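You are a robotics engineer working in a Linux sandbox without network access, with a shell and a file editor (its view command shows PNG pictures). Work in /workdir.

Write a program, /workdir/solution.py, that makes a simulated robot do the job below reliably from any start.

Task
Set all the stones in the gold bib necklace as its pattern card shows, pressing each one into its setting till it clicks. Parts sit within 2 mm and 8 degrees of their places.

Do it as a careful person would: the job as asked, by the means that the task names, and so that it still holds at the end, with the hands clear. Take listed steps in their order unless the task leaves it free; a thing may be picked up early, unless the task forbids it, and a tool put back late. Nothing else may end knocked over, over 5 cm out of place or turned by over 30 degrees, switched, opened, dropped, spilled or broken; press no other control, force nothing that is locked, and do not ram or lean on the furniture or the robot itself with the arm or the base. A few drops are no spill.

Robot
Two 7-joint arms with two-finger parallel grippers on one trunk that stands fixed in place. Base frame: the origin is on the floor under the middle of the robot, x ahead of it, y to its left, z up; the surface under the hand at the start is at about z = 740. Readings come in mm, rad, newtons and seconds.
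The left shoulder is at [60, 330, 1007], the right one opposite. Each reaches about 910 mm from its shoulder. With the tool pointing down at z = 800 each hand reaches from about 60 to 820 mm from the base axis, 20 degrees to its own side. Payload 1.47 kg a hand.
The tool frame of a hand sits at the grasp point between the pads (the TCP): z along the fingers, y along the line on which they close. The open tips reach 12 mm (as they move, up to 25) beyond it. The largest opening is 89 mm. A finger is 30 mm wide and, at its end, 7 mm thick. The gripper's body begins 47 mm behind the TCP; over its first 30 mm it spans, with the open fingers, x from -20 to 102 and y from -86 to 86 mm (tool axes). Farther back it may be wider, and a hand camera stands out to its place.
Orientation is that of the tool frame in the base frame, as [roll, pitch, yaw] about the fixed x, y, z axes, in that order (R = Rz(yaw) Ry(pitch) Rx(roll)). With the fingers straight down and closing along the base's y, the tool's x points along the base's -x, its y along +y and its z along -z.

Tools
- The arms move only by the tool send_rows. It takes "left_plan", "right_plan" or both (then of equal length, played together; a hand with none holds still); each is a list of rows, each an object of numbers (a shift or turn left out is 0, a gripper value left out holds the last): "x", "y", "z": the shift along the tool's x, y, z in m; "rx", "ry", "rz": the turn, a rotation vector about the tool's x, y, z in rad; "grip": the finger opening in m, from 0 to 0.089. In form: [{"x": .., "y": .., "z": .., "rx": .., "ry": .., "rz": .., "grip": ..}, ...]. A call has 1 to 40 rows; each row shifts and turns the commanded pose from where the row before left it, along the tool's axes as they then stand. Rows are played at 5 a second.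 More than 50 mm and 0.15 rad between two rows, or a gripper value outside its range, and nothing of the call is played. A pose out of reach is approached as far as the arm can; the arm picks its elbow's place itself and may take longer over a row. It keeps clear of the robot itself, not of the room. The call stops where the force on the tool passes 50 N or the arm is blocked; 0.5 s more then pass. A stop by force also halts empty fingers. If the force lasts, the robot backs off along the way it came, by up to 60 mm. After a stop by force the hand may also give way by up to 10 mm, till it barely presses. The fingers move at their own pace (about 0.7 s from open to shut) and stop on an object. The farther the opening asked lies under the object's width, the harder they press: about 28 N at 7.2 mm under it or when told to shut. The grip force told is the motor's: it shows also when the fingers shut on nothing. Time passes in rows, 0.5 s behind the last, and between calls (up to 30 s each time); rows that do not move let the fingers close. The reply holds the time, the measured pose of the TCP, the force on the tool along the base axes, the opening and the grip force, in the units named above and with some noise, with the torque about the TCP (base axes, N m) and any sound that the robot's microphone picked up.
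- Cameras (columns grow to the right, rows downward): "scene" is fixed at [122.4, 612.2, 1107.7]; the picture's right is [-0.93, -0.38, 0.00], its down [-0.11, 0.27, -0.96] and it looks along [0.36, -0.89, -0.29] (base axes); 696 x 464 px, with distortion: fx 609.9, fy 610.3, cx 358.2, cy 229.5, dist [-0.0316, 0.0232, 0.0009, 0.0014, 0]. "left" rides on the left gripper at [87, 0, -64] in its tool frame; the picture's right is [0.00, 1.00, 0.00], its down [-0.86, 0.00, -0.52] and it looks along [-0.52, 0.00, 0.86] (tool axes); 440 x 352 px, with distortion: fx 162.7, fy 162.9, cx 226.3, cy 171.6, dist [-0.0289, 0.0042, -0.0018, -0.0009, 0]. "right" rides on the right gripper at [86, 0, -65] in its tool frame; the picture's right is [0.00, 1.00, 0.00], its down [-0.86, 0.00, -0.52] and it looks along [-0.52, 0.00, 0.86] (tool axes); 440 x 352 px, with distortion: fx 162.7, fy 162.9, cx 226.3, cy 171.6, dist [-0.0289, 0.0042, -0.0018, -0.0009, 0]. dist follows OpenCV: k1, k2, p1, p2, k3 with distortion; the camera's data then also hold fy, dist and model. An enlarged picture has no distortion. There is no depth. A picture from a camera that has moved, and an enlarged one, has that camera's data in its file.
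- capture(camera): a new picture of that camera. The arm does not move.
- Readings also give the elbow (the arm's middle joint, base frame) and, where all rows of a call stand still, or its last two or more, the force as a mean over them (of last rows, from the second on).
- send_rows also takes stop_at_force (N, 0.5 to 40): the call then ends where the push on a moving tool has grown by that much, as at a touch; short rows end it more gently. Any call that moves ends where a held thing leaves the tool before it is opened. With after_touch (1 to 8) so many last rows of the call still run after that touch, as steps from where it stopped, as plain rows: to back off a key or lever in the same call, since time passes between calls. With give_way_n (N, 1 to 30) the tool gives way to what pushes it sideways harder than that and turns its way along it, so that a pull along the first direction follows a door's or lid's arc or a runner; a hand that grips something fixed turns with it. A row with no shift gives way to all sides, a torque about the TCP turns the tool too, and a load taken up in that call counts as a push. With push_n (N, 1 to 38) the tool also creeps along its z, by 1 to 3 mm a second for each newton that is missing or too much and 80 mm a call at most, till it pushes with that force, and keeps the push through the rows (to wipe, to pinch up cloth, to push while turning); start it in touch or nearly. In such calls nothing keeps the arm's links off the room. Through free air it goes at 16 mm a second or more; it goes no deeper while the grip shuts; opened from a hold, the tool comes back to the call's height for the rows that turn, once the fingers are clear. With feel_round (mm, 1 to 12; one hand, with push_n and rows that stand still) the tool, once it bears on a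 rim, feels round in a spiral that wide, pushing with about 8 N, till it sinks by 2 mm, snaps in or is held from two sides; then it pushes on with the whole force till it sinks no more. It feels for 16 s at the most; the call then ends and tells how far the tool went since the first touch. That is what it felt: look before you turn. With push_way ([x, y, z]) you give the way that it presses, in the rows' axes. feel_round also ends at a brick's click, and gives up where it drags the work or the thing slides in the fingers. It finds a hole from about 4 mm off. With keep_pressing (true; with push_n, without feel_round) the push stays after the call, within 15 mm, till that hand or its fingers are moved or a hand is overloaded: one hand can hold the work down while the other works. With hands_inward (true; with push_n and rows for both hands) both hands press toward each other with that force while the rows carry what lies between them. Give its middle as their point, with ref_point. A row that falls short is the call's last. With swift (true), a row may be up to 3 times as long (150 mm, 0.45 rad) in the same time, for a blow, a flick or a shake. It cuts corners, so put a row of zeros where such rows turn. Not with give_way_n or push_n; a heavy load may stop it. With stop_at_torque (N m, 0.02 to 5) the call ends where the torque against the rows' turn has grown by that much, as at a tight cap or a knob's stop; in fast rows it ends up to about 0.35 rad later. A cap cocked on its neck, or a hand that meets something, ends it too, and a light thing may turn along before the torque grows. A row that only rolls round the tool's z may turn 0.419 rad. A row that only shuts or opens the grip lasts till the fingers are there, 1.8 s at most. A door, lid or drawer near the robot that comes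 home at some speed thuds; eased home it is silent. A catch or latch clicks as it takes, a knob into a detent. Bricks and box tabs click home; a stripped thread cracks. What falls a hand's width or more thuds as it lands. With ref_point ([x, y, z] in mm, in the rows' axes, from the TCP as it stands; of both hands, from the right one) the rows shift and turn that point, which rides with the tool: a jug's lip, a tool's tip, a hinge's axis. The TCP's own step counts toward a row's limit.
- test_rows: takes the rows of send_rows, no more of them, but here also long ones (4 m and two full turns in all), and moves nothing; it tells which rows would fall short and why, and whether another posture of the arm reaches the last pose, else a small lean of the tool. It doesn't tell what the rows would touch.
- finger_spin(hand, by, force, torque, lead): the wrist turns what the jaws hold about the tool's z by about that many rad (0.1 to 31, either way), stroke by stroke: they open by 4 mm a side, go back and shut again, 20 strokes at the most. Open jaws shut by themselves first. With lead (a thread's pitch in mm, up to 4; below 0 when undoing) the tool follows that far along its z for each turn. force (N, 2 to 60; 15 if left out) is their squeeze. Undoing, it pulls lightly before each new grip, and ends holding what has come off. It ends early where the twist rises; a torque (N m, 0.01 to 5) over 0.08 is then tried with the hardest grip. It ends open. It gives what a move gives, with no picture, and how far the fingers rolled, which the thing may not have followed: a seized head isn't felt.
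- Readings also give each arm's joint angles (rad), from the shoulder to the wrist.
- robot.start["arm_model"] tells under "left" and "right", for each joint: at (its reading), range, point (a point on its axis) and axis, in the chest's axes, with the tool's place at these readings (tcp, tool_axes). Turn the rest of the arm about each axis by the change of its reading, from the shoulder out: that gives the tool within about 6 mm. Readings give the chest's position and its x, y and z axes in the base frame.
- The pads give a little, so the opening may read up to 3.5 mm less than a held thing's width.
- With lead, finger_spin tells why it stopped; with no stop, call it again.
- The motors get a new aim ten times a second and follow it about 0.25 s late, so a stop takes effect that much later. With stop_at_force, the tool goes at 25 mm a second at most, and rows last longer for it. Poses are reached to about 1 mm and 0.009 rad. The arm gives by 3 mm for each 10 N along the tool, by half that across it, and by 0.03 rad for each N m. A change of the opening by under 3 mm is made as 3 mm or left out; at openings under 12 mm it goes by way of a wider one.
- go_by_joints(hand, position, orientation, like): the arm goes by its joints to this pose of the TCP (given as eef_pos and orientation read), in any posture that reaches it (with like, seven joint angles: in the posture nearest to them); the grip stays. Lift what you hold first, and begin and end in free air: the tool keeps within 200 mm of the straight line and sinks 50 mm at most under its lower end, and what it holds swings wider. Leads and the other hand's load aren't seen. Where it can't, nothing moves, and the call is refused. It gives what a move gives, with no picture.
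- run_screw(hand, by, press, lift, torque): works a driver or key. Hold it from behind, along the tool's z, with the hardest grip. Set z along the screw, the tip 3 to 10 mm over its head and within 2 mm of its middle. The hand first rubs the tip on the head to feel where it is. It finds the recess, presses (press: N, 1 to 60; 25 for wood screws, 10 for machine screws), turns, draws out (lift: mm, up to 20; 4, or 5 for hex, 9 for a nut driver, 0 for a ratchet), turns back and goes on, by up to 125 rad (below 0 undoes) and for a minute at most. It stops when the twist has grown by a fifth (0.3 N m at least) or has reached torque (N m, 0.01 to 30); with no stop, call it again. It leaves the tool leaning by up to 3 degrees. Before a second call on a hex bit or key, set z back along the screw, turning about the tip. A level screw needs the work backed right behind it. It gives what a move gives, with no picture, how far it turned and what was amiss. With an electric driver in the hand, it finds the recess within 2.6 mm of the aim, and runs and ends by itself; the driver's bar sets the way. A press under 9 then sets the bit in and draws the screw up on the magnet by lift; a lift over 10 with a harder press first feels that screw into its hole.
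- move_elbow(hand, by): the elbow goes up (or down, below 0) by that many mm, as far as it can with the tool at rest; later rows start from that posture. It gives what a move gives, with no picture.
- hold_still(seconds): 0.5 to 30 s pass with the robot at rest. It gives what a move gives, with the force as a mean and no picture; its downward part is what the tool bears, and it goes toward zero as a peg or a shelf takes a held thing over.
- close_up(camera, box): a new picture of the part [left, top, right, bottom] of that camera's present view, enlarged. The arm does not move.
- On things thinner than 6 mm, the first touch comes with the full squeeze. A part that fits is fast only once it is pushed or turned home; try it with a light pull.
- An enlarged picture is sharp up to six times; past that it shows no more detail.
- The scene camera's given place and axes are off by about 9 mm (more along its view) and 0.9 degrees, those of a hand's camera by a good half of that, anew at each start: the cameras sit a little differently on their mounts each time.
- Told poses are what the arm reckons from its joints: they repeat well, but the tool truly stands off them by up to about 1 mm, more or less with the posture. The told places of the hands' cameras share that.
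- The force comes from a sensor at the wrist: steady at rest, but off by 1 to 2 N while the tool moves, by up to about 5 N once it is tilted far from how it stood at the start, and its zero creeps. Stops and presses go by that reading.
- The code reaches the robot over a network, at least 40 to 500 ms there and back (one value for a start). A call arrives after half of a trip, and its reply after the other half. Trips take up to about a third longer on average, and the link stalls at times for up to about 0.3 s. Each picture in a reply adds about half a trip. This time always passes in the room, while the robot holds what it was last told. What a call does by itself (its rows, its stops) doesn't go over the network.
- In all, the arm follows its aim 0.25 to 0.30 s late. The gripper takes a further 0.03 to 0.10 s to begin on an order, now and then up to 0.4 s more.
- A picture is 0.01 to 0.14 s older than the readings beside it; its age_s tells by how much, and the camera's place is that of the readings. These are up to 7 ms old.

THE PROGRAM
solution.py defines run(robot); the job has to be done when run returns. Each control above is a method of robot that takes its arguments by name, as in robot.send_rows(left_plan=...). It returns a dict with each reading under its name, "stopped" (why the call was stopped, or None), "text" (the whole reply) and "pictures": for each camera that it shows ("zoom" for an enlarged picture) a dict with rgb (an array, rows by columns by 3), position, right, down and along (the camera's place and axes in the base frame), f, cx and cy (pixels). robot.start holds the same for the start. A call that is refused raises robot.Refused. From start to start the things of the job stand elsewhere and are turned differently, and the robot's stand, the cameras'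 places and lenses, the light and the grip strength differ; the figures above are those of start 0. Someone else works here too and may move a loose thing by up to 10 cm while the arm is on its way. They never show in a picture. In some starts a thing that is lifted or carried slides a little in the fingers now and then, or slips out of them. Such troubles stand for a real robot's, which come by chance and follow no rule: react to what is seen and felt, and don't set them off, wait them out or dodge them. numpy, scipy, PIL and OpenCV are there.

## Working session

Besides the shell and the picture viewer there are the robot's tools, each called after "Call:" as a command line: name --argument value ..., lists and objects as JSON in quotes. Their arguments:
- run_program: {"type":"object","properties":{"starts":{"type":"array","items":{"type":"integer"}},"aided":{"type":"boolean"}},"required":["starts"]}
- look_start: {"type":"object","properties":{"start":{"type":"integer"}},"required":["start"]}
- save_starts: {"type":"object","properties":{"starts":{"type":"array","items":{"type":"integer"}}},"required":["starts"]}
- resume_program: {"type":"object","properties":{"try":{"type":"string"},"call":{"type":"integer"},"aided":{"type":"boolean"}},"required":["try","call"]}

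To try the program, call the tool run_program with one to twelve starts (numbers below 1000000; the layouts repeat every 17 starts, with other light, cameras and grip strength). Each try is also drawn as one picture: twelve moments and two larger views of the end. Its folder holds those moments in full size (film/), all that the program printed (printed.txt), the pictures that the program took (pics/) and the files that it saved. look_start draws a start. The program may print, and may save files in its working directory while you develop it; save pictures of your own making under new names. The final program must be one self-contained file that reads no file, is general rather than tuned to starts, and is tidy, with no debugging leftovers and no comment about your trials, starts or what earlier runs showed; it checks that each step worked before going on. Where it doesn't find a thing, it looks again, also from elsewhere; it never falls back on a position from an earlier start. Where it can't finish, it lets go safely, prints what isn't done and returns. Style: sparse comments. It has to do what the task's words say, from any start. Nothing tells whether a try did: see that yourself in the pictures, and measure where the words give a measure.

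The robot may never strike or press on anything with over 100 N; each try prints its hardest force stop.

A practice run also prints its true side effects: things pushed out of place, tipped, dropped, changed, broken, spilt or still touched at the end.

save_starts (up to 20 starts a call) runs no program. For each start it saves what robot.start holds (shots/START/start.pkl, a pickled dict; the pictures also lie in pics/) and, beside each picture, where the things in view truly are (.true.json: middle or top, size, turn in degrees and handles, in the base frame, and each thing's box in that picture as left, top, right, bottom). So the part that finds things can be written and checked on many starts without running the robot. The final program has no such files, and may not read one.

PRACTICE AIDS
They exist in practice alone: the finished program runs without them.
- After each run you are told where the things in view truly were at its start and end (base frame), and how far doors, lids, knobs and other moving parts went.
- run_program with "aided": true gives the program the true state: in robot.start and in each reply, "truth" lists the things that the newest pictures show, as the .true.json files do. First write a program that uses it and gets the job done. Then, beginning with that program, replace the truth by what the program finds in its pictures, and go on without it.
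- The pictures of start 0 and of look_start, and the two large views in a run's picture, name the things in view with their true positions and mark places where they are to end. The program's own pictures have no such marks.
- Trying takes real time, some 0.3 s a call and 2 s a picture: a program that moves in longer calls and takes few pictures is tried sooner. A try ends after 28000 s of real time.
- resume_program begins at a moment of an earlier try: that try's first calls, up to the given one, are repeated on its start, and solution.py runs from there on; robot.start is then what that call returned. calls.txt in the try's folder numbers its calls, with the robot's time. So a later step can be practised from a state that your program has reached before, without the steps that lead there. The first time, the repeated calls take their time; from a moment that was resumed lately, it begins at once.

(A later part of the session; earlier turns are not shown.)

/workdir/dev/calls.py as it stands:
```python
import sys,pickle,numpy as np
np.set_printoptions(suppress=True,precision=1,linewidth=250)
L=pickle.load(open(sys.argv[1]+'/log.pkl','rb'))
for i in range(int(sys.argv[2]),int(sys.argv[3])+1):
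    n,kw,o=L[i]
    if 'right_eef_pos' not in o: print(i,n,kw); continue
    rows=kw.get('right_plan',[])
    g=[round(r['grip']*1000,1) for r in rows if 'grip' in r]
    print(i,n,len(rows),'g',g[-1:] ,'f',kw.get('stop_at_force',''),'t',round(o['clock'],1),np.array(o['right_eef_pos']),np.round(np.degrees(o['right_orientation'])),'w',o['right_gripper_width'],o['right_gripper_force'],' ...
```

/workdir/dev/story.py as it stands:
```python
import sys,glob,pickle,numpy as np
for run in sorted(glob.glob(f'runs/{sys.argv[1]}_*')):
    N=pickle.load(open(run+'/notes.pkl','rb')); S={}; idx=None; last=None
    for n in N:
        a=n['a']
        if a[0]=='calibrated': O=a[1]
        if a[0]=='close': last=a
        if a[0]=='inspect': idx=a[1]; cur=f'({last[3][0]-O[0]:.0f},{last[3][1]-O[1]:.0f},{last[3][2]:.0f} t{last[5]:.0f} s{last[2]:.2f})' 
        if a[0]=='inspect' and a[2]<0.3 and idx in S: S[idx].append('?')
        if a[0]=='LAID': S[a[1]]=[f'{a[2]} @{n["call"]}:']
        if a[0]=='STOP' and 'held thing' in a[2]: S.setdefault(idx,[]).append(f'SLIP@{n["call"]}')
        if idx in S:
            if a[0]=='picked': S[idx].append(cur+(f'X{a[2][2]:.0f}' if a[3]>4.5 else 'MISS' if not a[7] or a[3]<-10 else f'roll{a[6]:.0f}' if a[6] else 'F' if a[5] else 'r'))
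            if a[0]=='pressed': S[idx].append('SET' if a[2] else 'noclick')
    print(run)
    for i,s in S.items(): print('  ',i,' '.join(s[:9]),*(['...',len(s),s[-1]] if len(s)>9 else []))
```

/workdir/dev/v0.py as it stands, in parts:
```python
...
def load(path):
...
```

Call:
run_program --starts '[136,139,142,144,145,147,150,152]'

```text
start 136: the program ran to its end; ended at 1463 s after 859 calls; force stops 0; side effects: none; picture: runs/014_start136/film.png
truly, at the start (base frame, mm): teardrop stone middle [418.0, -363.0, 750.0], turned -98.0 degrees; square stone middle [405.0, -5.0, 750.0], turned -88.0 degrees; hexagon stone middle [361.0, -405.0, 750.0], turned -98.0 degrees; oval stone middle [303.0, 41.0, 750.0], turned -88.0 degrees; oval stone middle [460.0, -420.0, 750.0], turned -98.0 degrees; round stone middle [355.0, -7.0, 750.0], turned -88.0 degrees; round stone middle [517.0, -378.0, 750.0], turned -98.0 degrees; round stone middle [369.0, -356.0, 750.0], turned -98.0 degrees; round stone middle [453.0, 47.0, 750.0], turned -88.0 degrees; square stone middle [403.0, 45.0, 750.0], turned -88.0 degrees; square stone middle [411.0, -412.0, 750.0], turned -98.0 degrees; round stone middle [468.0, -370.0, 750.0], turned -98.0 degrees; round stone middle [305.0, -9.0, 750.0], turned -88.0 degrees; yarn peg middle [402.0, 135.0, 801.0], turned -90.0 degrees; yarn peg middle [450.0, 135.0, 801.0], turned -90.0 degrees; yarn peg middle [498.0, 135.0, 801.0], turned -90.0 degrees
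truly, at the end (base frame, mm): teardrop stone middle [365.0, -176.0, 769.0], turned -88.0 degrees; square stone middle [404.0, -175.0, 769.0], turned -177.0 degrees; hexagon stone middle [438.0, -174.0, 769.0], turned 32.0 degrees; oval stone middle [409.0, -137.0, 769.0], turned -88.0 degrees; oval stone middle [411.0, -213.0, 769.0], turned 92.0 degrees; round stone middle [443.0, -142.0, 769.0], turned -88.0 degrees; round stone middle [445.0, -206.0, 769.0], turned -89.0 degrees; round stone middle [426.0, -103.0, 769.0], turned -88.0 degrees; round stone middle [431.0, -246.0, 769.0], turned -89.0 degrees; square stone middle [461.0, -114.0, 769.0], turned -87.0 degrees; square stone middle [465.0, -232.0, 769.0], turned -90.0 degrees; round stone middle [493.0, -249.0, 769.0], turned -89.0 degrees; round stone middle [488.0, -96.0, 769.0], turned -87.0 degrees; bib necklace middle [466.0, -173.0, 763.0], turned -88.0 degrees; stone tray middle [381.0, 20.0, 744.0], turned -88.0 degrees; stone tray middle [440.0, -392.0, 744.0], turned -98.0 degrees
All stones are set.
calls 860 clock 1463.2 elbow y -346.0 -171.9 cpu 228

start 139: the program ran to its end; ended at 1476 s after 907 calls; force stops 0; side effects: none; picture: runs/014_start139/film.png
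truly, at the start (base frame, mm): teardrop stone middle [511.0, -434.0, 750.0], turned -92.0 degrees; square stone middle [524.0, -100.0, 750.0], turned -84.0 degrees; hexagon stone middle [460.0, -482.0, 750.0], turned -92.0 degrees; oval stone middle [420.0, -60.0, 750.0], turned -84.0 degrees; oval stone middle [559.0, -486.0, 750.0], turned -92.0 degrees; round stone middle [474.0, -105.0, 750.0], turned -84.0 degrees; round stone middle [611.0, -438.0, 750.0], turned -92.0 degrees; round stone middle [462.0, -432.0, 750.0], turned -92.0 degrees; round stone middle [569.0, -45.0, 750.0], turned -84.0 degrees; square stone middle [519.0, -50.0, 750.0], turned -84.0 degrees; square stone middle [510.0, -484.0, 750.0], turned -92.0 degrees; round stone middle [561.0, -436.0, 750.0], turned -92.0 degrees; round stone middle [425.0, -110.0, 750.0], turned -84.0 degrees; yarn peg middle [502.0, 35.0, 801.0], turned -90.0 degrees; yarn peg middle [550.0, 35.0, 801.0], turned -90.0 degrees; winding handle middle [454.0, 35.0, 778.0], turned -90.0 degrees
truly, at the end (base frame, mm): teardrop stone middle [462.0, -270.0, 769.0], turned -93.0 degrees; square stone middle [500.0, -272.0, 769.0], turned -93.0 degrees; hexagon stone middle [534.0, -273.0, 769.0], turned -93.0 degrees; oval stone middle [509.0, -234.0, 769.0], turned -93.0 degrees; oval stone middle [505.0, -310.0, 769.0], turned -92.0 degrees; round stone middle [543.0, -242.0, 769.0], turned -93.0 degrees; round stone middle [539.0, -306.0, 769.0], turned 65.0 degrees; round stone middle [529.0, -202.0, 769.0], turned -92.0 degrees; round stone middle [592.0, -296.0, 766.0], turned -88.0 degrees; square stone middle [562.0, -216.0, 769.0], turned -93.0 degrees; square stone middle [556.0, -334.0, 769.0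], turned -93.0 degrees; round stone middle [591.0, -200.0, 769.0], turned -93.0 degrees; round stone middle [507.0, -329.0, 769.0], turned 8.0 degrees; bib necklace middle [563.0, -275.0, 763.0], turned -93.0 degrees; stone tray middle [498.0, -76.0, 744.0], turned -84.0 degrees; stone tray middle [536.0, -460.0, 744.0], turned -92.0 degrees
Not set: the small round stone at [-29. -77.] on the bib
calls 908 clock 1476.1 elbow y -376.0 -185.1 cpu 220

start 142: the program ran to its end; ended at 1062 s after 606 calls; force stops 0; side effects: none; picture: runs/014_start142/film.png
truly, at the start (base frame, mm): teardrop stone middle [619.0, -453.0, 750.0], turned -97.0 degrees; square stone middle [596.0, -100.0, 750.0], turned -88.0 degrees; hexagon stone middle [563.0, -497.0, 750.0], turned -97.0 degrees; oval stone middle [494.0, -54.0, 750.0], turned -88.0 degrees; oval stone middle [663.0, -508.0, 750.0], turned -97.0 degrees; round stone middle [546.0, -102.0, 750.0], turned -88.0 degrees; round stone middle [718.0, -464.0, 750.0], turned -97.0 degrees; round stone middle [569.0, -447.0, 750.0], turned -97.0 degrees; round stone middle [644.0, -48.0, 750.0], turned -88.0 degrees; square stone middle [594.0, -50.0, 750.0], turned -88.0 degrees; square stone middle [613.0, -502.0, 750.0], turned -97.0 degrees; round stone middle [668.0, -458.0, 750.0], turned -97.0 degrees; round stone middle [496.0, -104.0, 750.0], turned -88.0 degrees; winding handle middle [554.0, 35.0, 778.0], turned -90.0 degrees; yarn peg middle [602.0, 35.0, 801.0], turned -90.0 degrees; yarn peg middle [650.0, 35.0, 801.0], turned -90.0 degrees
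truly, at the end (base frame, mm): teardrop stone middle [565.0, -284.0, 769.0], turned -85.0 degrees; square stone middle [604.0, -281.0, 769.0], turned 5.0 degrees; hexagon stone middle [638.0, -278.0, 769.0], turned -85.0 degrees; oval stone middle [613.0, -318.0, 769.0], turned -84.0 degrees; oval stone middle [607.0, -243.0, 769.0], turned -85.0 degrees; round stone middle [647.0, -309.0, 769.0], turned -17.0 degrees; round stone middle [641.0, -246.0, 769.0], turned -108.0 degrees; round stone middle [635.0, -350.0, 769.0], turned 141.0 degrees; round stone middle [622.0, -208.0, 769.0], turned -83.0 degrees; square stone middle [657.0, -217.0, 769.0], turned -85.0 degrees; square stone middle [668.0, -335.0, 769.0], turned 93.0 degrees; round stone middle [697.0, -350.0, 769.0], turned -108.0 degrees; round stone middle [683.0, -197.0, 769.0], turned -84.0 degrees; bib necklace middle [666.0, -276.0, 763.0], turned -85.0 degrees; stone tray middle [641.0, -481.0, 744.0], turned -97.0 degrees; stone tray middle [569.0, -75.0, 744.0], turned -88.0 degrees
All stones are set.
calls 607 clock 1062.1 elbow y -466.9 -156.8 cpu 80

start 144: the program ran to its end; ended at 1146 s after 653 calls; force stops 0; side effects: none; picture: runs/014_start144/film.png
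truly, at the start (base frame, mm): teardrop stone middle [489.0, -344.0, 750.0], turned -101.0 degrees; square stone middle [539.0, -11.0, 750.0], turned -89.0 degrees; hexagon stone middle [431.0, -384.0, 750.0], turned -101.0 degrees; oval stone middle [439.0, 38.0, 750.0], turned -89.0 degrees; oval stone middle [529.0, -403.0, 750.0], turned -101.0 degrees; round stone middle [489.0, -12.0, 750.0], turned -89.0 degrees; round stone middle [587.0, -363.0, 750.0], turned -101.0 degrees; round stone middle [440.0, -335.0, 750.0], turned -101.0 degrees; round stone middle [589.0, 39.0, 750.0], turned -89.0 degrees; square stone middle [539.0, 39.0, 750.0], turned -89.0 degrees; square stone middle [480.0, -393.0, 750.0], turned -101.0 degrees; round stone middle [538.0, -354.0, 750.0], turned -101.0 degrees; round stone middle [439.0, -12.0, 750.0], turned -89.0 degrees; yarn peg middle [502.0, 135.0, 801.0], turned -90.0 degrees; winding handle middle [454.0, 135.0, 778.0], turned -90.0 degrees; yarn peg middle [550.0, 135.0, 801.0], turned -90.0 degrees
truly, at the end (base frame, mm): teardrop stone middle [464.0, -178.0, 769.0], turned -89.0 degrees; square stone middle [503.0, -177.0, 769.0], turned 1.0 degrees; hexagon stone middle [537.0, -177.0, 769.0], turned -89.0 degrees; oval stone middle [510.0, -215.0, 769.0], turned -89.0 degrees; oval stone middle [509.0, -139.0, 769.0], turned -89.0 degrees; round stone middle [544.0, -209.0, 769.0], turned -89.0 degrees; round stone middle [543.0, -144.0, 769.0], turned -111.0 degrees; round stone middle [526.0, -105.0, 769.0], turned -111.0 degrees; round stone middle [529.0, -248.0, 769.0], turned 3.0 degrees; square stone middle [561.0, -117.0, 769.0], turned -89.0 degrees; square stone middle [563.0, -235.0, 769.0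], turned -89.0 degrees; round stone middle [591.0, -252.0, 769.0], turned -89.0 degrees; round stone middle [588.0, -99.0, 769.0], turned -87.0 degrees; bib necklace middle [565.0, -176.0, 763.0], turned -89.0 degrees; stone tray middle [515.0, 14.0, 744.0], turned -89.0 degrees; stone tray middle [510.0, -373.0, 744.0], turned -101.0 degrees
All stones are set.
calls 654 clock 1145.9 elbow y -365.2 -158.1 cpu 103

start 145: the program ran to its end; ended at 1320 s after 770 calls; force stops 0; side effects: none; picture: runs/014_start145/film.png
truly, at the start (base frame, mm): teardrop stone middle [548.0, -406.0, 750.0], turned -87.0 degrees; square stone middle [587.0, -65.0, 750.0], turned -91.0 degrees; hexagon stone middle [501.0, -459.0, 750.0], turned -87.0 degrees; oval stone middle [488.0, -14.0, 750.0], turned -91.0 degrees; oval stone middle [601.0, -453.0, 750.0], turned -87.0 degrees; round stone middle [537.0, -64.0, 750.0], turned -91.0 degrees; round stone middle [648.0, -401.0, 750.0], turned -87.0 degrees; round stone middle [498.0, -409.0, 750.0], turned -87.0 degrees; round stone middle [638.0, -16.0, 750.0], turned -91.0 degrees; square stone middle [588.0, -15.0, 750.0], turned -91.0 degrees; square stone middle [551.0, -456.0, 750.0], turned -87.0 degrees; round stone middle [598.0, -404.0, 750.0], turned -87.0 degrees; round stone middle [487.0, -64.0, 750.0], turned -91.0 degrees; yarn peg middle [552.0, 85.0, 801.0], turned -90.0 degrees; winding handle middle [504.0, 85.0, 778.0], turned -90.0 degrees; yarn peg middle [600.0, 85.0, 801.0], turned -90.0 degrees
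truly, at the end (base frame, mm): teardrop stone middle [516.0, -220.0, 769.0], turned -92.0 degrees; square stone middle [555.0, -221.0, 769.0], turned -92.0 degrees; hexagon stone middle [589.0, -223.0, 769.0], turned -92.0 degrees; oval stone middle [562.0, -184.0, 769.0], turned -92.0 degrees; oval stone middle [560.0, -259.0, 769.0], turned -92.0 degrees; round stone middle [594.0, -255.0, 769.0], turned -92.0 degrees; round stone middle [596.0, -191.0, 769.0], turned -92.0 degrees; round stone middle [577.0, -294.0, 769.0], turned 133.0 degrees; round stone middle [582.0, -151.0, 769.0], turned -90.0 degrees; square stone middle [616.0, -165.0, 769.0], turned 178.0 degrees; square stone middle [689.0, -255.0, 766.0], turned 173.0 degrees; round stone middle [639.0, -301.0, 769.0], turned 87.0 degrees; round stone middle [644.0, -148.0, 769.0], turned -92.0 degrees; bib necklace middle [617.0, -224.0, 763.0], turned -92.0 degrees; stone tray middle [564.0, -40.0, 744.0], turned -91.0 degrees; stone tray middle [579.0, -431.0, 744.0], turned -87.0 degrees
Not set: the small square stone at [-57. -59.] on the bib
calls 771 clock 1320.2 elbow y -348.0 -129.9 cpu 202

start 147: the program ran to its end; ended at 1696 s after 1008 calls; force stops 0; side effects: none; picture: runs/014_start147/film.png
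truly, at the start (base frame, mm): teardrop stone middle [636.0, -362.0, 750.0], turned -95.0 degrees; square stone middle [568.0, -4.0, 750.0], turned -89.0 degrees; hexagon stone middle [581.0, -407.0, 750.0], turned -95.0 degrees; oval stone middle [467.0, 44.0, 750.0], turned -89.0 degrees; oval stone middle [681.0, -416.0, 750.0], turned -95.0 degrees; round stone middle [518.0, -5.0, 750.0], turned -89.0 degrees; round stone middle [735.0, -371.0, 750.0], turned -95.0 degrees; round stone middle [586.0, -357.0, 750.0], turned -95.0 degrees; round stone middle [617.0, 47.0, 750.0], turned -89.0 degrees; square stone middle [567.0, 46.0, 750.0], turned -89.0 degrees; square stone middle [631.0, -412.0, 750.0], turned -95.0 degrees; round stone middle [685.0, -367.0, 750.0], turned -95.0 degrees; round stone middle [468.0, -6.0, 750.0], turned -89.0 degrees; yarn peg middle [552.0, 135.0, 801.0], turned -90.0 degrees; winding handle middle [504.0, 135.0, 778.0], turned -90.0 degrees; yarn peg middle [600.0, 135.0, 801.0], turned -90.0 degrees
truly, at the end (base frame, mm): teardrop stone middle [639.0, -142.0, 766.0], turned -91.0 degrees; square stone middle [553.0, -169.0, 769.0], turned -94.0 degrees; hexagon stone middle [587.0, -172.0, 769.0], turned -94.0 degrees; oval stone middle [562.0, -132.0, 769.0], turned 86.0 degrees; oval stone middle [556.0, -207.0, 769.0], turned -93.0 degrees; round stone middle [591.0, -204.0, 769.0], turned -94.0 degrees; round stone middle [595.0, -140.0, 769.0], turned -92.0 degrees; round stone middle [572.0, -242.0, 769.0], turned -94.0 degrees; round stone middle [582.0, -100.0, 769.0], turned -94.0 degrees; square stone middle [608.0, -232.0, 769.0], turned -94.0 degrees; square stone middle [616.0, -114.0, 769.0], turned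 -94.0 degrees; round stone middle [634.0, -252.0, 769.0], turned -49.0 degrees; round stone middle [644.0, -99.0, 769.0], turned -94.0 degrees; bib necklace middle [615.0, -174.0, 763.0], turned -94.0 degrees; stone tray middle [544.0, 21.0, 744.0], turned -89.0 degrees; stone tray middle [660.0, -389.0, 744.0], turned -95.0 degrees
Not set: the teardrop stone at [-155.    0.] on the bib
calls 1009 clock 1695.7 elbow y -415.9 -130.1 cpu 365

start 150: the program ran to its end; ended at 1637 s after 1266 calls; force stops 0; side effects: none; picture: runs/014_start150/film.png
truly, at the start (base frame, mm): teardrop stone middle [498.0, -442.0, 750.0], turned -103.0 degrees; square stone middle [541.0, -111.0, 750.0], turned -89.0 degrees; hexagon stone middle [438.0, -479.0, 750.0], turned -103.0 degrees; oval stone middle [441.0, -63.0, 750.0], turned -89.0 degrees; oval stone middle [535.0, -502.0, 750.0], turned -103.0 degrees; round stone middle [491.0, -112.0, 750.0], turned -89.0 degrees; round stone middle [595.0, -464.0, 750.0], turned -103.0 degrees; round stone middle [449.0, -430.0, 750.0], turned -103.0 degrees; round stone middle [591.0, -60.0, 750.0], turned -89.0 degrees; square stone middle [541.0, -61.0, 750.0], turned -89.0 degrees; square stone middle [487.0, -490.0, 750.0], turned -103.0 degrees; round stone middle [547.0, -453.0, 750.0], turned -103.0 degrees; round stone middle [441.0, -113.0, 750.0], turned -89.0 degrees; yarn peg middle [552.0, 35.0, 801.0], turned -90.0 degrees; winding handle middle [504.0, 35.0, 778.0], turned -90.0 degrees; yarn peg middle [600.0, 35.0, 801.0], turned -90.0 degrees
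truly, at the end (base frame, mm): teardrop stone middle [517.0, -272.0, 769.0], turned -91.0 degrees; square stone middle [556.0, -272.0, 769.0], turned -91.0 degrees; hexagon stone middle [590.0, -273.0, 769.0], turned -91.0 degrees; oval stone middle [563.0, -235.0, 769.0], turned -90.0 degrees; oval stone middle [562.0, -310.0, 769.0], turned 89.0 degrees; round stone middle [597.0, -241.0, 769.0], turned -91.0 degrees; round stone middle [596.0, -305.0, 769.0], turned -113.0 degrees; round stone middle [582.0, -201.0, 769.0], turned 45.0 degrees; round stone middle [580.0, -344.0, 769.0], turned -92.0 degrees; square stone middle [614.0, -332.0, 769.0], turned -91.0 degrees; square stone middle [616.0, -214.0, 769.0], turned -91.0 degrees; round stone middle [574.0, -273.0, 774.0], turned -14.0 degrees; round stone middle [644.0, -197.0, 769.0], turned -90.0 degrees; bib necklace middle [618.0, -273.0, 763.0], turned -91.0 degrees; stone tray middle [517.0, -86.0, 744.0], turned -89.0 degrees; stone tray middle [518.0, -472.0, 744.0], turned -103.0 degrees
Not set: the small round stone at [-29. -77.] on the bib
calls 1267 clock 1637.4 elbow y -381.0 -183.1 cpu 543

start 152: the program ran to its end; ended at 987 s after 637 calls; force stops 0; side effects: none; picture: runs/014_start152/film.png
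truly, at the start (base frame, mm): teardrop stone middle [587.0, -432.0, 750.0], turned -90.0 degrees; square stone middle [711.0, -43.0, 750.0], turned -92.0 degrees; hexagon stone middle [537.0, -482.0, 750.0], turned -90.0 degrees; oval stone middle [613.0, 10.0, 750.0], turned -92.0 degrees; oval stone middle [637.0, -482.0, 750.0], turned -90.0 degrees; round stone middle [661.0, -42.0, 750.0], turned -92.0 degrees; round stone middle [687.0, -432.0, 750.0], turned -90.0 degrees; round stone middle [537.0, -432.0, 750.0], turned -90.0 degrees; round stone middle [763.0, 5.0, 750.0], turned -92.0 degrees; square stone middle [713.0, 7.0, 750.0], turned -92.0 degrees; square stone middle [587.0, -482.0, 750.0], turned -90.0 degrees; round stone middle [637.0, -432.0, 750.0], turned -90.0 degrees; round stone middle [611.0, -40.0, 750.0], turned -92.0 degrees; yarn peg middle [652.0, 85.0, 801.0], turned -90.0 degrees; winding handle middle [604.0, 85.0, 778.0], turned -90.0 degrees; yarn peg middle [700.0, 85.0, 801.0], turned -90.0 degrees
truly, at the end (base frame, mm): teardrop stone middle [614.0, -215.0, 769.0], turned -95.0 degrees; square stone middle [653.0, -219.0, 769.0], turned -95.0 degrees; hexagon stone middle [687.0, -222.0, 769.0], turned -95.0 degrees; oval stone middle [656.0, -257.0, 769.0], turned -95.0 degrees; oval stone middle [662.0, -182.0, 769.0], turned -95.0 degrees; round stone middle [690.0, -254.0, 769.0], turned -96.0 degrees; round stone middle [696.0, -190.0, 769.0], turned -94.0 degrees; round stone middle [671.0, -292.0, 769.0], turned -95.0 degrees; round stone middle [683.0, -150.0, 769.0], turned -94.0 degrees; square stone middle [707.0, -282.0, 769.0], turned -5.0 degrees; square stone middle [717.0, -165.0, 769.0], turned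 -92.0 degrees; round stone middle [733.0, -302.0, 769.0], turned -140.0 degrees; round stone middle [746.0, -150.0, 769.0], turned -27.0 degrees; bib necklace middle [715.0, -224.0, 763.0], turned -95.0 degrees; stone tray middle [689.0, -17.0, 744.0], turned -92.0 degrees; stone tray middle [613.0, -457.0, 744.0], turned -90.0 degrees
All stones are set.
calls 638 clock 987.4 elbow y -355.0 -137.0 cpu 114
```

```bash
cd /workdir; python3 dev/story.py 014 | cut -c1-420; grep -h "STOP" runs/014_*/notes.txt | cut -c1-160 | sort | uniq -c | head -20
```

```text
runs/014_start136
   0 hexagon @36: ? (-61,-118,740 t90 s0.64)X8 (-61,-118,740 t90 s0.65)r (-30,0,760 t90 s0.67)roll50 (-31,-1,760 t0 s0.62)F SET
   1 big square @125: ? (-54,-154,741 t45 s0.55)X7 ? ? (-50,-153,740 t0 s0.47)r (20,6,760 t0 s0.56)F SET
   2 oval @251: (-217,218,744 t0 s0.39)r (-29,-1,760 t0 s0.43)F SET
   12 small round @755: (-9,92,760 t0 s0.47)F SET
runs/014_start139
   3 oval @144: (-75,129,740 t179 s0.63)r (-28,-3,760 t177 s0.62)roll78 (-12,16,761 t91 s0.59)r (-29,0,760 t90 s0.51)roll50 (-31,-9,760 t0 s0.44)F SET
   4 teardrop @252: (-139,-146,744 t0 s0.51)r (-27,-2,760 t0 s0.58)F SET
   8 big round @401: (-67,223,744 t180 s0.68)r (-29,-0,760 t177 s0.67)roll78 (-29,12,760 t177 s0.65)roll78 (-29,13,760 t177 s0.65)roll78 (-20,-7,760 t91 s0.57)roll50 (-30,-10,760 t0 s0.51)F SET
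   11 small round @596: (-58,-162,744 t0 s0.50)r (-29,0,760 t0 s0.50)F SET
runs/014_start142
   1 big square @80: (-17,162,740 t0 s0.52)r (-29,1,760 t0 s0.61)F SET
   6 small square @273: (-32,129,740 t179 s0.74)r (-27,-1,760 t177 s0.66)roll78 (-30,-2,760 t90 s0.64)roll50 (-30,-3,760 t0 s0.53)F SET
   8 big round @396: (-11,178,740 t0 s0.51)F SET
   9 small round @442: (-77,228,744 t0 s0.46)r (-33,1,760 t0 s0.46)F SET
runs/014_start144
   0 hexagon @50: (2,122,740 t180 s0.73)r (-30,-4,760 t178 s0.69)roll78 (-33,-4,760 t90 s0.68)roll50 (-31,-5,760 t0 s0.57)F SET
   1 big square @142: (-85,163,744 t178 s0.64)r (-29,-0,760 t178 s0.66)roll78 (-32,-2,760 t90 s0.68)roll50 (-30,-5,760 t0 s0.57)F SET
   2 oval @247: (-91,-229,744 t0 s0.43)r (-28,1,760 t0 s0.47)F SET
   10 small round @540: (-10,-33,760 t0 s0.47)F SET
runs/014_start145
   5 small square @211: (-93,-135,740 t179 s0.82)r (-28,5,760 t177 s0.62)roll78 (-29,-1,760 t89 s0.69)roll50 (-28,-6,760 t0 s0.56)F SET
   6 small square @300: (-158,-136,740 t90 s0.63)r (-28,1,760 t90 s0.62)roll50 ? ? ? ? ? ? ... 20 ?
   9 small round @480: (-32,209,744 t0 s0.46)r (-29,-1,760 t0 s0.46)F SET
   12 small round @602: (-11,-40,760 t122 s0.45)roll50 (-30,2,760 t90 s0.57)roll50 (-31,-6,760 t0 s0.49)F SET
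runs/014_start147
   1 big square @72: (-86,129,740 t0 s0.54)X16 (-85,128,740 t0 s0.56)r (-29,1,760 t0 s0.61)F SET
   2 oval @140: (17,145,744 t0 s0.40)F (-29,1,760 t176 s0.53)roll78 (-29,14,760 t176 s0.48)roll78 (-26,11,760 t177 s0.58)roll78 (-28,-2,760 t90 s0.59)roll50 (-30,-4,760 t0 s0.45)F SET
   4 teardrop @300: (-43,157,744 t178 s0.62)r (-29,1,760 t179 s0.58)roll78 ? (-28,25,760 t179 s0.57)roll78 ? (-26,25,760 t179 s0.58)roll78 ? (-29,25,760 t179 s0.59)roll78 ... 20 (-31,33,760 t0 s0.50)X4
   12 small round @702: (-68,-74,765 t91 s0.55)X10 (-69,-74,765 t91 s0.56)X9 (-68,-74,765 t92 s0.57)X6 (-71,-73,765 t92 s0.46)X10 ? (-72,-74,765 t91 s0.57)X9 ? (-72,-71,765 t91 s0.41)r ... 13 SET
runs/014_start150
   3 oval @134: (-27,161,744 t91 s0.52)r (-28,-3,760 t90 s0.59)roll50 (-30,-8,760 t0 s0.49)F SET
   4 teardrop @209: (-89,176,744 t0 s0.52)F SET
   9 small round @386: (-14,132,740 t0 s0.49)r (-27,0,760 t0 s0.51)F SLIP@414 (-97,70,765 t0 s0.39)F ? (-88,71,762 t19 s0.49)r (-32,-2,760 t91 s0.57)roll50 (-28,-6,760 t0 s0.50)F ... 10 SET
   12 small round @575: (-100,-1,765 t140 s0.40)X6 ? ? ? ? ? ? ? ... 20 ?
runs/014_start152
   5 small square @214: ? (-82,121,740 t180 s0.74)r (-28,-5,760 t177 s0.73)roll78 (-26,-2,760 t90 s0.65)roll50 (-28,-7,760 t0 s0.51)F SET
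   6 small square @320: (-95,124,740 t91 s0.59)r (-30,-8,761 t91 s0.64)roll50 (-33,-14,760 t0 s0.48)F SET
   11 small round @542: (-44,191,744 t0 s0.49)r (-31,-1,760 t0 s0.49)F SET
   12 small round @596: (-160,-50,760 t0 s0.53)F SET
      1 [150 310s] STOP send_rows stopped in row 3 (right hand): the arm was blocked (forearm on something outside); the commanded pose is now the measured one
      1 [414 666s] STOP send_rows stopped in row 4 (right hand): the held thing left the tool; the commanded pose is now the measured one
```

```bash
cd /workdir; grep -l "forearm" runs/014_*/notes.txt; grep -v "  load\|swivel" runs/014_start139/notes.txt | awk -F'[][ ]' '$2>=500' | cut -c1-210 | head -120
```

```text
runs/014_start144/notes.txt
[500 855s] landed [ 0.38  0.15 -0.3 ]
[503 857s] close big round 0.477 [ 544.68 -306.62  764.8 ] [ 0.54  0.35 -0.  ] 0.000
[503 857s] inspect 8 0.477 0.119
[510 868s] HEARD snap
[510 868s] pressed 8 True
[514 873s] track [0.   0.12 0.  ] 0.000 329
[516 876s] close small round 0.456 [ 459.04 -435.35  744.  ] [-0.85 -2.75 -0.  ] 0.000
[516 876s] inspect 9 0.456 0.071
[518 881s] close small round 0.497 [ 459.42 -436.36  744.  ] [ 0.38 -1.01 -0.  ] 0.000
[518 881s] inspect 9 0.497 0.053
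[521 886s] floor -1.425
[523 889s] picked [ 54.74 -10.  ] [ 0.42  0.04 -0.32] -0.093 [ 8.06 -0.23 27.22] False 0.000 True
[526 895s] set down [ 588.3 -276.8  787.7] True
[530 900s] close small round 0.503 [ 589.94 -273.51  760.  ] [ 0.33  1.29 -0.  ] 0.000
[530 900s] inspect 9 0.503 0.046
[533 904s] picked [9.21 0.  ] [0.56 0.21 0.2 ] -0.093 [-0.58  0.16 28.2 ] True 0.000 True
[535 906s] in hand 0.396 [-0.11  0.4   0.  ] -0.047 0.429 0.968 0.550
[535 906s] setting 9 0.569 [ 0.46  0.01 -0.  ]
[538 911s] landed [ 0.05 -0.15 -0.5 ]
[541 913s] close small round 0.491 [ 529.15 -203.37  764.8 ] [ 0.5   0.02 -0.  ] 0.000
[541 913s] inspect 9 0.491 0.107
[546 921s] HEARD snap
[546 921s] pressed 9 True
[550 925s] track [-0.4  -0.12  0.  ] -0.001 330
[552 930s] close small round 0.455 [568.89 -43.5  744.  ] [ 1.94  1.87 -0.  ] 0.000
[552 930s] inspect 10 0.455 0.229
[554 935s] close small round 0.461 [569.48 -42.96 744.  ] [ 0.58  0.54 -0.  ] 0.000
[554 935s] inspect 10 0.461 0.206
[557 941s] floor -2.223
[559 943s] picked [-95.27 -20.  ] [-0.08 -0.02 -1.12] -0.093 [ 8.8  -0.09 27.44] False 0.000 True
[562 950s] set down [ 589.5 -276.3  789. ] True
[566 956s] close small round 0.496 [ 588.23 -276.78  760.  ] [-1.45 -1.83 -0.  ] 0.000
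[566 956s] inspect 10 0.496 0.035
[569 960s] picked [-6.06  0.  ] [0.07 0.28 0.3 ] -0.093 [-0.04  0.24 28.3 ] True 0.000 True
[571 962s] in hand 0.370 [0.03 0.42 0.  ] -0.077 0.375 0.591 0.499
[571 962s] setting 10 0.586 [ 0.08  0.44 -0.  ]
[574 966s] landed [-0.   0.1 -0.5]
[577 968s] close small round 0.491 [ 528.58 -345.96  764.8 ] [ 0.27 -0.06 -0.  ] 0.000
[577 968s] inspect 10 0.491 0.330
[582 977s] HEARD snap
[582 977s] pressed 10 True
[586 980s] track [ 0.08 -0.49  0.  ] 0.000 330
[588 983s] close small round 0.489 [ 424.42 -109.66  744.  ] [ 2.11 -0.11 -0.  ] 0.000
[588 983s] inspect 11 0.489 0.079
[591 990s] floor -3.600
[593 992s] picked [16.92  0.  ] [ 0.38 -0.04 -0.3 ] -0.093 [-0.35  0.   27.7 ] True 0.000 True
[596 999s] LAID 11 small round -86 -39 False [ 533.6 -314.2  804.5]
[606 1006s] close small round 0.136 [ 678.98 -156.2   740.  ] [-2.16 -2.24  0.  ] 0.000
[607 1006s] close small round 0.155 [ 674.48 -397.44  740.  ] [-6.55 -0.13  0.  ] 0.000
[608 1006s] close small round 0.108 [494.29 -44.37 744.  ] [ 0.26 -0.37  0.  ] 0.000
[609 1006s] close small round 0.147 [ 437.41 -501.92  744.  ] [ 3.02 -4.01  0.  ] 0.000
[610 1006s] close small round 0.132 [436.94  26.81 744.  ] [-0.67 -0.01  0.  ] 0.000
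[611 1006s] close small round 0.139 [663.68  36.58 744.  ] [-0.42 -0.48  0.  ] 0.000
[613 1006s] close small round 0.544 [ 587.32 -201.14  764.36] [-0.1  -1.8  -0.44] 173.250
[613 1006s] survey 5 {11: ([560.0, -437.0, 744.0], 0.43)}
[615 1024s] close small round 0.502 [ 561.09 -437.13  744.  ] [ 1.17 -0.61 -0.  ] 0.000
[615 1024s] inspect 11 0.502 0.098
[618 1030s] floor -2.325
[620 1032s] picked [ 53.68 -10.  ] [ 0.1   0.78 -0.02] -0.093 [ 7.77  0.4  27.57] False 0.000 True
[623 1038s] set down [ 588.5 -276.9  788.1] True
[627 1042s] close small round 0.505 [ 589.66 -274.64  760.  ] [-0.17  0.34 -0.  ] 0.000
[627 1042s] inspect 11 0.505 0.070
[630 1047s] picked [8.94 0.  ] [ 0.24 -0.06 -0.2 ] -0.093 [-0.17 -0.02 27.8 ] True 0.000 True
[632 1048s] in hand 0.427 [ 0.21  0.42 -0.  ] 0.112 0.430 0.351 0.402
[632 1048s] setting 11 0.563 [ 0.6  -0.05 -0.  ]
[635 1053s] landed [ 0.38 -0.35 -0.5 ]
[638 1055s] close small round 0.455 [ 591.36 -198.42  764.8 ] [ 0.32  0.05 -0.  ] 0.000
[638 1055s] inspect 11 0.455 0.121
[645 1067s] HEARD snap
[645 1067s] pressed 11 True
[649 1071s] track [-0.56  0.48  0.  ] -0.002 330
[651 1075s] close small round 0.379 [ 592.   -198.19  764.8 ] [ 4.67  2.96 -0.  ] 0.000
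[651 1075s] inspect 12 0.379 0.085
[657 1082s] close small round 0.150 [ 674.62 -397.86  740.  ] [-0.43 -0.03  0.  ] 0.000
[658 1082s] close small round 0.129 [ 673.37 -154.55  740.  ] [-0.92 -0.08  0.  ] 0.000
[659 1082s] close small round 0.142 [398.84 -46.28 744.  ] [ 0.05 -0.11  0.  ] 0.000
[660 1082s] close small round 0.143 [ 439.55 -496.07  744.  ] [1.67 2.96 0.  ] 0.000
[661 1082s] close small round 0.136 [437.39  26.23 744.  ] [-0.11 -0.08  0.  ] 0.000
[662 1082s] close small round 0.153 [663.78  43.25 744.  ] [-0.32  5.31  0.  ] 0.000
[664 1082s] close small round 0.131 [ 673.1  -154.46  740.  ] [-1.2  -0.34  0.  ] 0.000
[665 1082s] close small round 0.153 [ 674.59 -397.84  740.  ] [-0.47 -0.19  0.  ] 0.000
[668 1082s] close small round 0.157 [ 682.03 -397.79  740.  ] [ 1.65 -0.2   0.  ] 0.000
[670 1082s] close small round 0.137 [ 682.37 -154.48  740.  ] [3.39 1.98 0.  ] 0.000
[670 1082s] survey 8 {}
[676 1099s] close small round 0.145 [ 682.36 -153.3   740.  ] [ 0.44 -0.66  0.  ] 0.000
[677 1099s] close small round 0.164 [430.96  35.68 744.  ] [-0.25  0.05  0.  ] 0.000
[678 1099s] close small round 0.135 [669.7   23.25 744.  ] [ 0.39 -0.44  0.  ] 0.000
[679 1099s] close small round 0.141 [ 642.92 -500.07  744.  ] [6.22 6.65 0.  ] 0.000
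[681 1099s] close small round 0.602 [ 523.24 -329.32  764.5 ] [ 0.33  1.47 -0.3 ] 114.340
[681 1099s] survey 5 {12: ([523.0, -329.0, 765.0], 0.6)}
[683 1111s] close small round 0.591 [ 524.4  -327.84  764.78] [ 1.16  1.48 -0.02] 125.959
[683 1111s] inspect 12 0.591 0.205
[685 1115s] floor 8.498
[686 1116s] picked [38.33 10.  ] [0.03 0.15 9.5 ] 8.290 [-4.13  0.08 26.69] False 0.000 False
[690 1121s] track [-0.09  0.01  0.  ] 0.001 330
[692 1124s] close small round 0.597 [ 524.46 -328.04  764.78] [ 0.07 -0.2  -0.02] 125.669
[692 1124s] inspect 12 0.597 0.208
[694 1128s] floor 6.718
[695 1129s] picked [38.45  0.  ] [-0.61  0.24  7.92] 8.298 [-4.48  0.68 24.93] False 0.000 False
[699 1133s] track [0.76 0.03 0.  ] 0.001 324
[701 1137s] close small round 0.538 [ 523.73 -329.32  764.76] [-0.73 -1.28 -0.04] 124.961
[701 1137s] inspect 12 0.538 0.157
[703 1141s] floor 6.543
[704 1142s] picked [-89.91   0.  ] [0.37 0.32 7.74] 8.526 [-2.2  -3.04 24.77] False 0.000 False
[708 1148s] track [ 0.13 -0.03  0.  ] -0.000 330
[710 1151s] close small round 0.649 [ 524.65 -327.97  764.68] [ 0.92  1.35 -0.12] 121.555
[710 1151s] inspect 12 0.649 0.110
[712 1154s] floor 8.523
[713 1155s] picked [38.22 25.  ] [-0.04  0.32  8.52] 8.289 [-5.1   0.26 28.71] False 0.000 False
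[717 1161s] track [-0.31  0.02  0.  ] 0.000 330
[719 1165s] close small round 0.646 [ 524.34 -327.58  764.81] [-0.31  0.39  0.01] 122.891
[719 1165s] inspect 12 0.646 0.086
[722 1170s] floor 1.260
[724 1172s] HEARD pop
[724 1172s] picked [90.09 15.  ] [-0.35  0.12  2.26] -2.305 [ 4.23  3.66 22.73] False 0.000 True
[727 1178s] set down [ 591.  -275.4  791. ] True
[731 1183s] track [-3.06 -0.44  0.  ] -0.033 326
[733 1185s] close small round 0.050 [ 596.06 -280.81  760.  ] [ 5.69 -6.26 -0.  ] 0.000
[733 1185s] inspect 12 0.050 0.060
[739 1190s] close small round 0.132 [ 681.88 -154.82  740.  ] [1.58 0.02 0.  ] 0.000
```

```bash
cd /workdir; f(){ grep -v "  load\|swivel" runs/014_start$1/notes.txt | awk -F'[][ ]' "\$2>=$2 && \$2<=$3" | grep -v "close.* 0\.[01]" | cut -c1-200; }; f 139 731 2000 | head -40; echo; f 144 140 160; python3 dev/calls.py runs/014_start144 143 156 | cut -c1-230; echo; f 145 300 400 | head -40
```

```text
[731 1183s] track [-3.06 -0.44  0.  ] -0.033 326
[733 1185s] inspect 12 0.050 0.060
[745 1190s] close small round 0.672 [ 511.53 -332.17  764.03] [ 0.34  0.46 -0.77] 166.923
[745 1190s] survey 5 {12: ([512.0, -332.0, 764.0], 0.67)}
[747 1204s] close small round 0.483 [ 515.05 -330.68  764.65] [ 3.52  1.5  -0.15] 177.797
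[747 1204s] inspect 12 0.483 0.228
[749 1209s] close small round 0.447 [ 514.81 -332.35  764.66] [-0.24 -1.67 -0.14] 177.987
[749 1209s] inspect 12 0.447 0.240
[752 1215s] floor -0.309
[754 1217s] picked [-37.32 -30.  ] [ 0.42 -0.85  2.99] -15.717 [ 1.73 -0.53 24.21] False 78.000 False
[758 1222s] track [ 0.12 -0.13  0.  ] -0.001 327
[760 1225s] close small round 0.467 [ 513.78 -330.36  764.63] [-1.03  1.99 -0.17] 177.588
[760 1225s] inspect 12 0.467 0.224
[762 1232s] inspect 12 0.184 0.146
[775 1239s] close small round 0.638 [ 510.28 -331.76  763.99] [-0.41  0.3  -0.81] 166.088
[775 1239s] survey 5 {12: ([510.0, -332.0, 764.0], 0.64)}
[777 1254s] close small round 0.506 [ 513.75 -330.47  764.65] [ 3.47  1.29 -0.15] 177.875
[777 1254s] inspect 12 0.506 0.217
[779 1258s] floor 6.199
[780 1259s] picked [  9.75 -30.  ] [-0.44 -0.47  7.3 ] 9.065 [ 8.87 -0.39 25.08] False 78.000 False
[784 1264s] track [-0.67 -0.11  0.  ] -0.003 326
[786 1267s] close small round 0.512 [ 513.34 -330.09  764.64] [-0.41  0.39 -0.16] 177.785
[786 1267s] inspect 12 0.512 0.207
[788 1271s] floor 6.605
[789 1272s] picked [  9.99 -30.  ] [ 0.28 -0.48  7.7 ] 8.280 [ 8.47 -0.56 25.77] False 78.000 False
[793 1276s] track [-0.66  0.17  0.  ] -0.002 327
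[795 1281s] inspect 12 0.185 0.147
[808 1289s] close small round 0.662 [ 509.32 -331.09  764.03] [-0.39  0.54 -0.77] 167.075
[808 1289s] survey 5 {12: ([509.0, -331.0, 764.0], 0.66)}
[810 1304s] close small round 0.439 [ 511.81 -328.77  764.65] [ 2.49  2.32 -0.15] 177.820
[810 1304s] inspect 12 0.439 0.179
[812 1308s] floor 9.102
[813 1308s] picked [ 55.42 -30.  ] [ 0.03 -0.22  9.8 ] 8.285 [ 9.66 -0.11 27.48] False 78.000 False
[817 1315s] track [0.26 0.06 0.  ] 0.000 325
[819 1319s] close small round 0.524 [ 512.71 -329.14  764.64] [ 0.9  -0.37 -0.16] 177.741
[819 1319s] inspect 12 0.524 0.203
[821 1325s] close small round 0.449 [ 513.11 -332.32  764.67] [ 0.4  -3.18 -0.13] 178.173
[821 1325s] inspect 12 0.449 0.253
[824 1330s] floor -0.121
[826 1332s] picked [-35.86 -30.  ] [ 0.37 -0.48  1.88] -15.726 [ 1.36 -0.15 23.14] False 78.000 False

[142 291s] LAID 1 big square -71 121 True [548.8 -52.2 783.5]
[150 310s] STOP send_rows stopped in row 3 (right hand): the arm was blocked (forearm on something outside); the commanded pose is now the measured one
[155 310s] close big square 0.679 [534.79 -13.4  743.97] [ 0.37 -2.34 -0.03] 179.706
[159 310s] survey 8 {1: ([535.0, -13.0, 744.0], 0.68)}
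143 send_rows: 1 g [32.2] f  t 292.4 [549.2 -52.2 783.8] [-180.  -48.   80.] w 32.0 0.0 F [ 0.1  0.5 -0.1]  
144 send_rows: 1 g [] f  t 293.4 [549.  -52.  812.8] [-180.  -48.   80.] w 32.0 0.0 F [ 0.1  0.6 -0.2]  
145 send_rows: 20 g [0.0] f  t 298.9 [ 520.1 -144.2  917.2] [180. -15.  -0.] w 0.0 22.0 F [ 0.2  0.5 -0.6]  
146 go_by_joints: 0 g [] f  t 300.5 [ 519.9 -144.   916.9] [180. -15.  -0.] w 0.0 22.5 F [-0.1  0.4 -0.4]  
147 go_by_joints: 0 g [] f  t 302.6 [ 519.9 -144.   916.9] [180. -15.  -0.] w 0.0 23.2 F [-0.1  0.5 -0.4]  
148 go_by_joints: 0 g [] f  t 305.1 [ 520.2 -145.1  916.8] [180. -15.  -0.] w 0.0 22.4 F [-0.2  0.6 -0.4]  
149 go_by_joints: 0 g [] f  t 308.0 [ 520.3 -145.1  916.9] [180. -15.  -0.] w 0.0 23.0 F [ 0.2  0.4 -0.1]  
150 send_rows: 5 g [0.0] f  t 310.1 [ 505.4 -147.   967.2] [180. -24.   0.] w 0.0 22.3 F [-0.1  0.4 -0.4] stopped in row 3 (right hand): the arm was blocked (forearm on somethi 
151 close_up: {'camera': 'right', 'box': [279, 162, 426, 279]}
152 close_up: {'camera': 'right', 'box': [35, 160, 186, 281]}
153 close_up: {'camera': 'right', 'box': [283, 62, 440, 188]}
154 close_up: {'camera': 'right', 'box': [21, 60, 183, 189]}
155 close_up: {'camera': 'right', 'box': [115, 130, 190, 190]}
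156 close_up: {'camera': 'right', 'box': [154, 60, 314, 189]}

[300 519s] LAID 6 small square -148 -117 False [ 522.2 -338.8  796.5]
[310 528s] close small square 0.547 [ 512.14 -359.76  739.9 ] [ 2.72  1.14 -0.1 ] 92.260
[310 528s] survey 4 {6: ([512.0, -360.0, 740.0], 0.55)}
[312 538s] close small square 0.631 [ 511.96 -360.66  739.96] [-0.18 -0.9  -0.04] 90.284
[312 538s] inspect 6 0.631 0.205
[315 545s] floor -2.660
[317 547s] picked [-90.06   0.  ] [0.53 0.66 0.54] 0.253 [ 6.66  4.58 20.49] False 0.000 True
[320 554s] set down [ 642.8 -213.7  788.6] True
[324 558s] close small square 0.600 [ 643.22 -223.43  759.96] [ 1.03  0.51 -0.04] 90.380
[324 558s] inspect 6 0.600 0.302
[326 562s] close small square 0.621 [ 642.2  -222.74  759.97] [-1.01  0.69 -0.03] 89.815
[326 562s] inspect 6 0.621 0.298
[329 568s] floor -0.767
[331 570s] picked [-36.31 -25.  ] [0.2  0.45 0.83] 0.074 [-1.06  0.5  25.99] False 50.000 True
[336 581s] set down [ 641.2 -237.6  789.5] True
[340 588s] track [ 0.14 -0.28  0.  ] -0.000 327
[342 590s] inspect 6 0.081 0.380
[353 598s] close small square 0.461 [ 730.27 -102.72  738.9 ] [-2.05 -0.65 -1.1 ] 164.696
[353 598s] survey 4 {6: ([730.0, -103.0, 739.0], 0.46)}
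[355 611s] inspect 6 0.114 0.459
[362 619s] close small square 0.461 [ 730.56 -102.75  738.99] [ 2.04 -0.76 -1.01] 165.543
[362 619s] survey 4 {6: ([731.0, -103.0, 739.0], 0.46)}
[365 632s] inspect 6 0.172 0.510
[373 640s] close small square 0.401 [ 724.54 -343.44  739.37] [-3.49  0.81 -0.63] 172.139
[373 640s] survey 4 {6: ([725.0, -343.0, 739.0], 0.4)}
[375 653s] inspect 6 0.256 0.487
[382 660s] close small square 0.457 [ 730.27 -102.57  738.91] [-2.03 -0.33 -1.09] 164.580
[382 660s] survey 4 {6: ([730.0, -103.0, 739.0], 0.46)}
[384 672s] inspect 6 0.252 0.338
[393 681s] close small square 0.452 [ 730.93 -103.19  738.96] [-1.21 -0.8  -1.04] 121.693
[393 681s] survey 4 {6: ([731.0, -103.0, 739.0], 0.45)}
[395 694s] inspect 6 0.174 0.418
```

```bash
cd /workdir; python3 - <<'E'
import pickle,numpy as np
np.set_printoptions(suppress=True,precision=2,linewidth=250)
L=pickle.load(open('runs/014_start144/log.pkl','rb'))
for i in list(range(139,151))+list(range(160,166)):
    n,kw,o=L[i]
    if 'right_elbow' in o: print(i,n,len(kw.get('right_plan',[])),np.array(o['right_eef_pos']),'elbow',o['right_elbow'],np.array(o['right_joint angles']),'left',o['left_elbow'])
print(L[150][2]['text'][:600])
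E
ls runs/014_start144/film; grep -n "" runs/014_start144/calls.txt | sed -n 148,153p | cut -c1-200
```

```text
139 send_rows: 1 [538.3 -11.  772.1] elbow [198.0, -159.0, 1207.8] [ 1.    0.67 -0.47  1.78  0.41  0.8   0.31] left [-66.9, 416.8, 1262.0]
140 send_rows: 22 [548.9 -53.8 814.8] elbow [222.9, -287.2, 1252.1] [ 0.22  0.43  0.12  2.11  1.4   0.68 -2.26] left [-66.9, 416.8, 1262.0]
141 send_rows: 40 [549.6 -52.3 776.3] elbow [245.9, -282.1, 1234.1] [ 0.22  0.53  0.13  2.08  1.47  0.65 -2.36] left [-66.9, 416.8, 1262.0]
142 send_rows: 1 [548.8 -52.2 783.5] elbow [242.1, -282.7, 1237.9] [ 0.22  0.51  0.13  2.08  1.46  0.65 -2.34] left [-66.9, 416.8, 1262.0]
143 send_rows: 1 [549.2 -52.2 783.8] elbow [242.1, -282.7, 1237.9] [ 0.22  0.51  0.13  2.08  1.46  0.65 -2.34] left [-66.9, 416.8, 1262.0]
144 send_rows: 1 [549.  -52.  812.8] elbow [224.1, -286.1, 1251.2] [ 0.22  0.43  0.12  2.1   1.4   0.67 -2.26] left [-66.9, 416.8, 1262.0]
145 send_rows: 20 [ 520.1 -144.2  917.2] elbow [107.2, -310.0, 1300.1] [ 1.14 -0.01 -0.73  2.28 -0.19  0.63  0.56] left [-66.9, 416.8, 1262.0]
146 go_by_joints: 0 [ 519.9 -144.   916.9] elbow [107.2, -310.0, 1300.1] [ 1.14 -0.01 -0.73  2.28 -0.19  0.63  0.56] left [-66.9, 416.8, 1262.0]
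147 go_by_joints: 0 [ 519.9 -144.   916.9] elbow [107.2, -310.0, 1300.1] [ 1.14 -0.01 -0.73  2.28 -0.19  0.63  0.56] left [-66.9, 416.8, 1262.0]
148 go_by_joints: 0 [ 520.2 -145.1  916.8] elbow [107.2, -310.0, 1300.1] [ 1.14 -0.01 -0.73  2.28 -0.19  0.63  0.55] left [-66.9, 416.8, 1262.0]
149 go_by_joints: 0 [ 520.3 -145.1  916.9] elbow [107.2, -310.0, 1300.1] [ 1.14 -0.01 -0.73  2.28 -0.19  0.63  0.55] left [-66.9, 416.8, 1262.0]
150 send_rows: 5 [ 505.4 -147.   967.2] elbow [76.1, -365.2, 1302.0] [ 1.09 -0.22 -0.63  2.36 -0.53  0.65  0.82] left [-66.9, 416.8, 1262.0]
160 go_by_joints: 0 [ 505.3 -147.3  967.1] elbow [67.8, -348.8, 1304.1] [ 0.81 -0.2  -0.37  2.37 -0.43  0.63  0.75] left [-66.9, 416.8, 1262.0]
161 go_by_joints: 0 [ 505.4 -147.1  967.6] elbow [57.0, -328.9, 1305.1] [ 0.41 -0.18  0.03  2.37 -0.3   0.6   0.66] left [-66.9, 416.8, 1262.0]
162 go_by_joints: 0 [ 505.2 -146.9  967.4] elbow [46.9, -308.1, 1304.0] [ 0.   -0.2   0.43  2.38 -0.16  0.58  0.55] left [-66.9, 416.8, 1262.0]
163 send_rows: 8 [535.1 -13.6 812.7] elbow [251.0, -271.0, 1228.0] [ 0.18  0.57  0.47  1.79 -0.33  0.86  0.57] left [-66.9, 416.8, 1262.0]
165 send_rows: 3 [534.4 -12.4 812.7] elbow [251.0, -270.1, 1228.1] [ 0.18  0.57  0.47  1.78 -0.33  0.86  0.58] left [-66.9, 416.8, 1262.0]
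clock: 310.1
left_eef_pos: [330.0, 310.2, 1120.2]
left_orientation: [-3.14, 0.002, -3.14]
left_contact_force: [0.1, 0.0, 0.0]
left_torque: [-0.01, -0.01, 0.01]
left_gripper_width: 88.9
left_gripper_force: 0.2
left_joint angles: [0.51, -0.714, -0.264, 2.182, -0.171, 1.655, -2.847]
left_elbow: [-66.9, 416.8, 1262.0]
right_eef_pos: [505.4, -147.0, 967.2]
right_orientation: [3.136, -0.412, 0.002]
right_contact_force: [-0.1, 0.4, -0.4]
right_torque: [-0.05, -0.04, 0.0]
right_gripper_width: 0.0
right_gripper_force: 22.3
right_joint angles: [1.089, -0.223, -0.627, 2.356, -0.525, 0.654, 0.82]
right_el
00_0s.png
01_45s.png
02_92s.png
03_133s.png
04_195s.png
05_272s.png
06_382s.png
07_530s.png
08_730s.png
09_855s.png
10_1003s.png
11_1146s.png
148:148 305.1 s go_by_joints
149:149 308.0 s go_by_joints
150:150 310.1 s send_rows
151:151 310.4 s close_up
152:152 311.6 s close_up
153:153 312.8 s close_up
```

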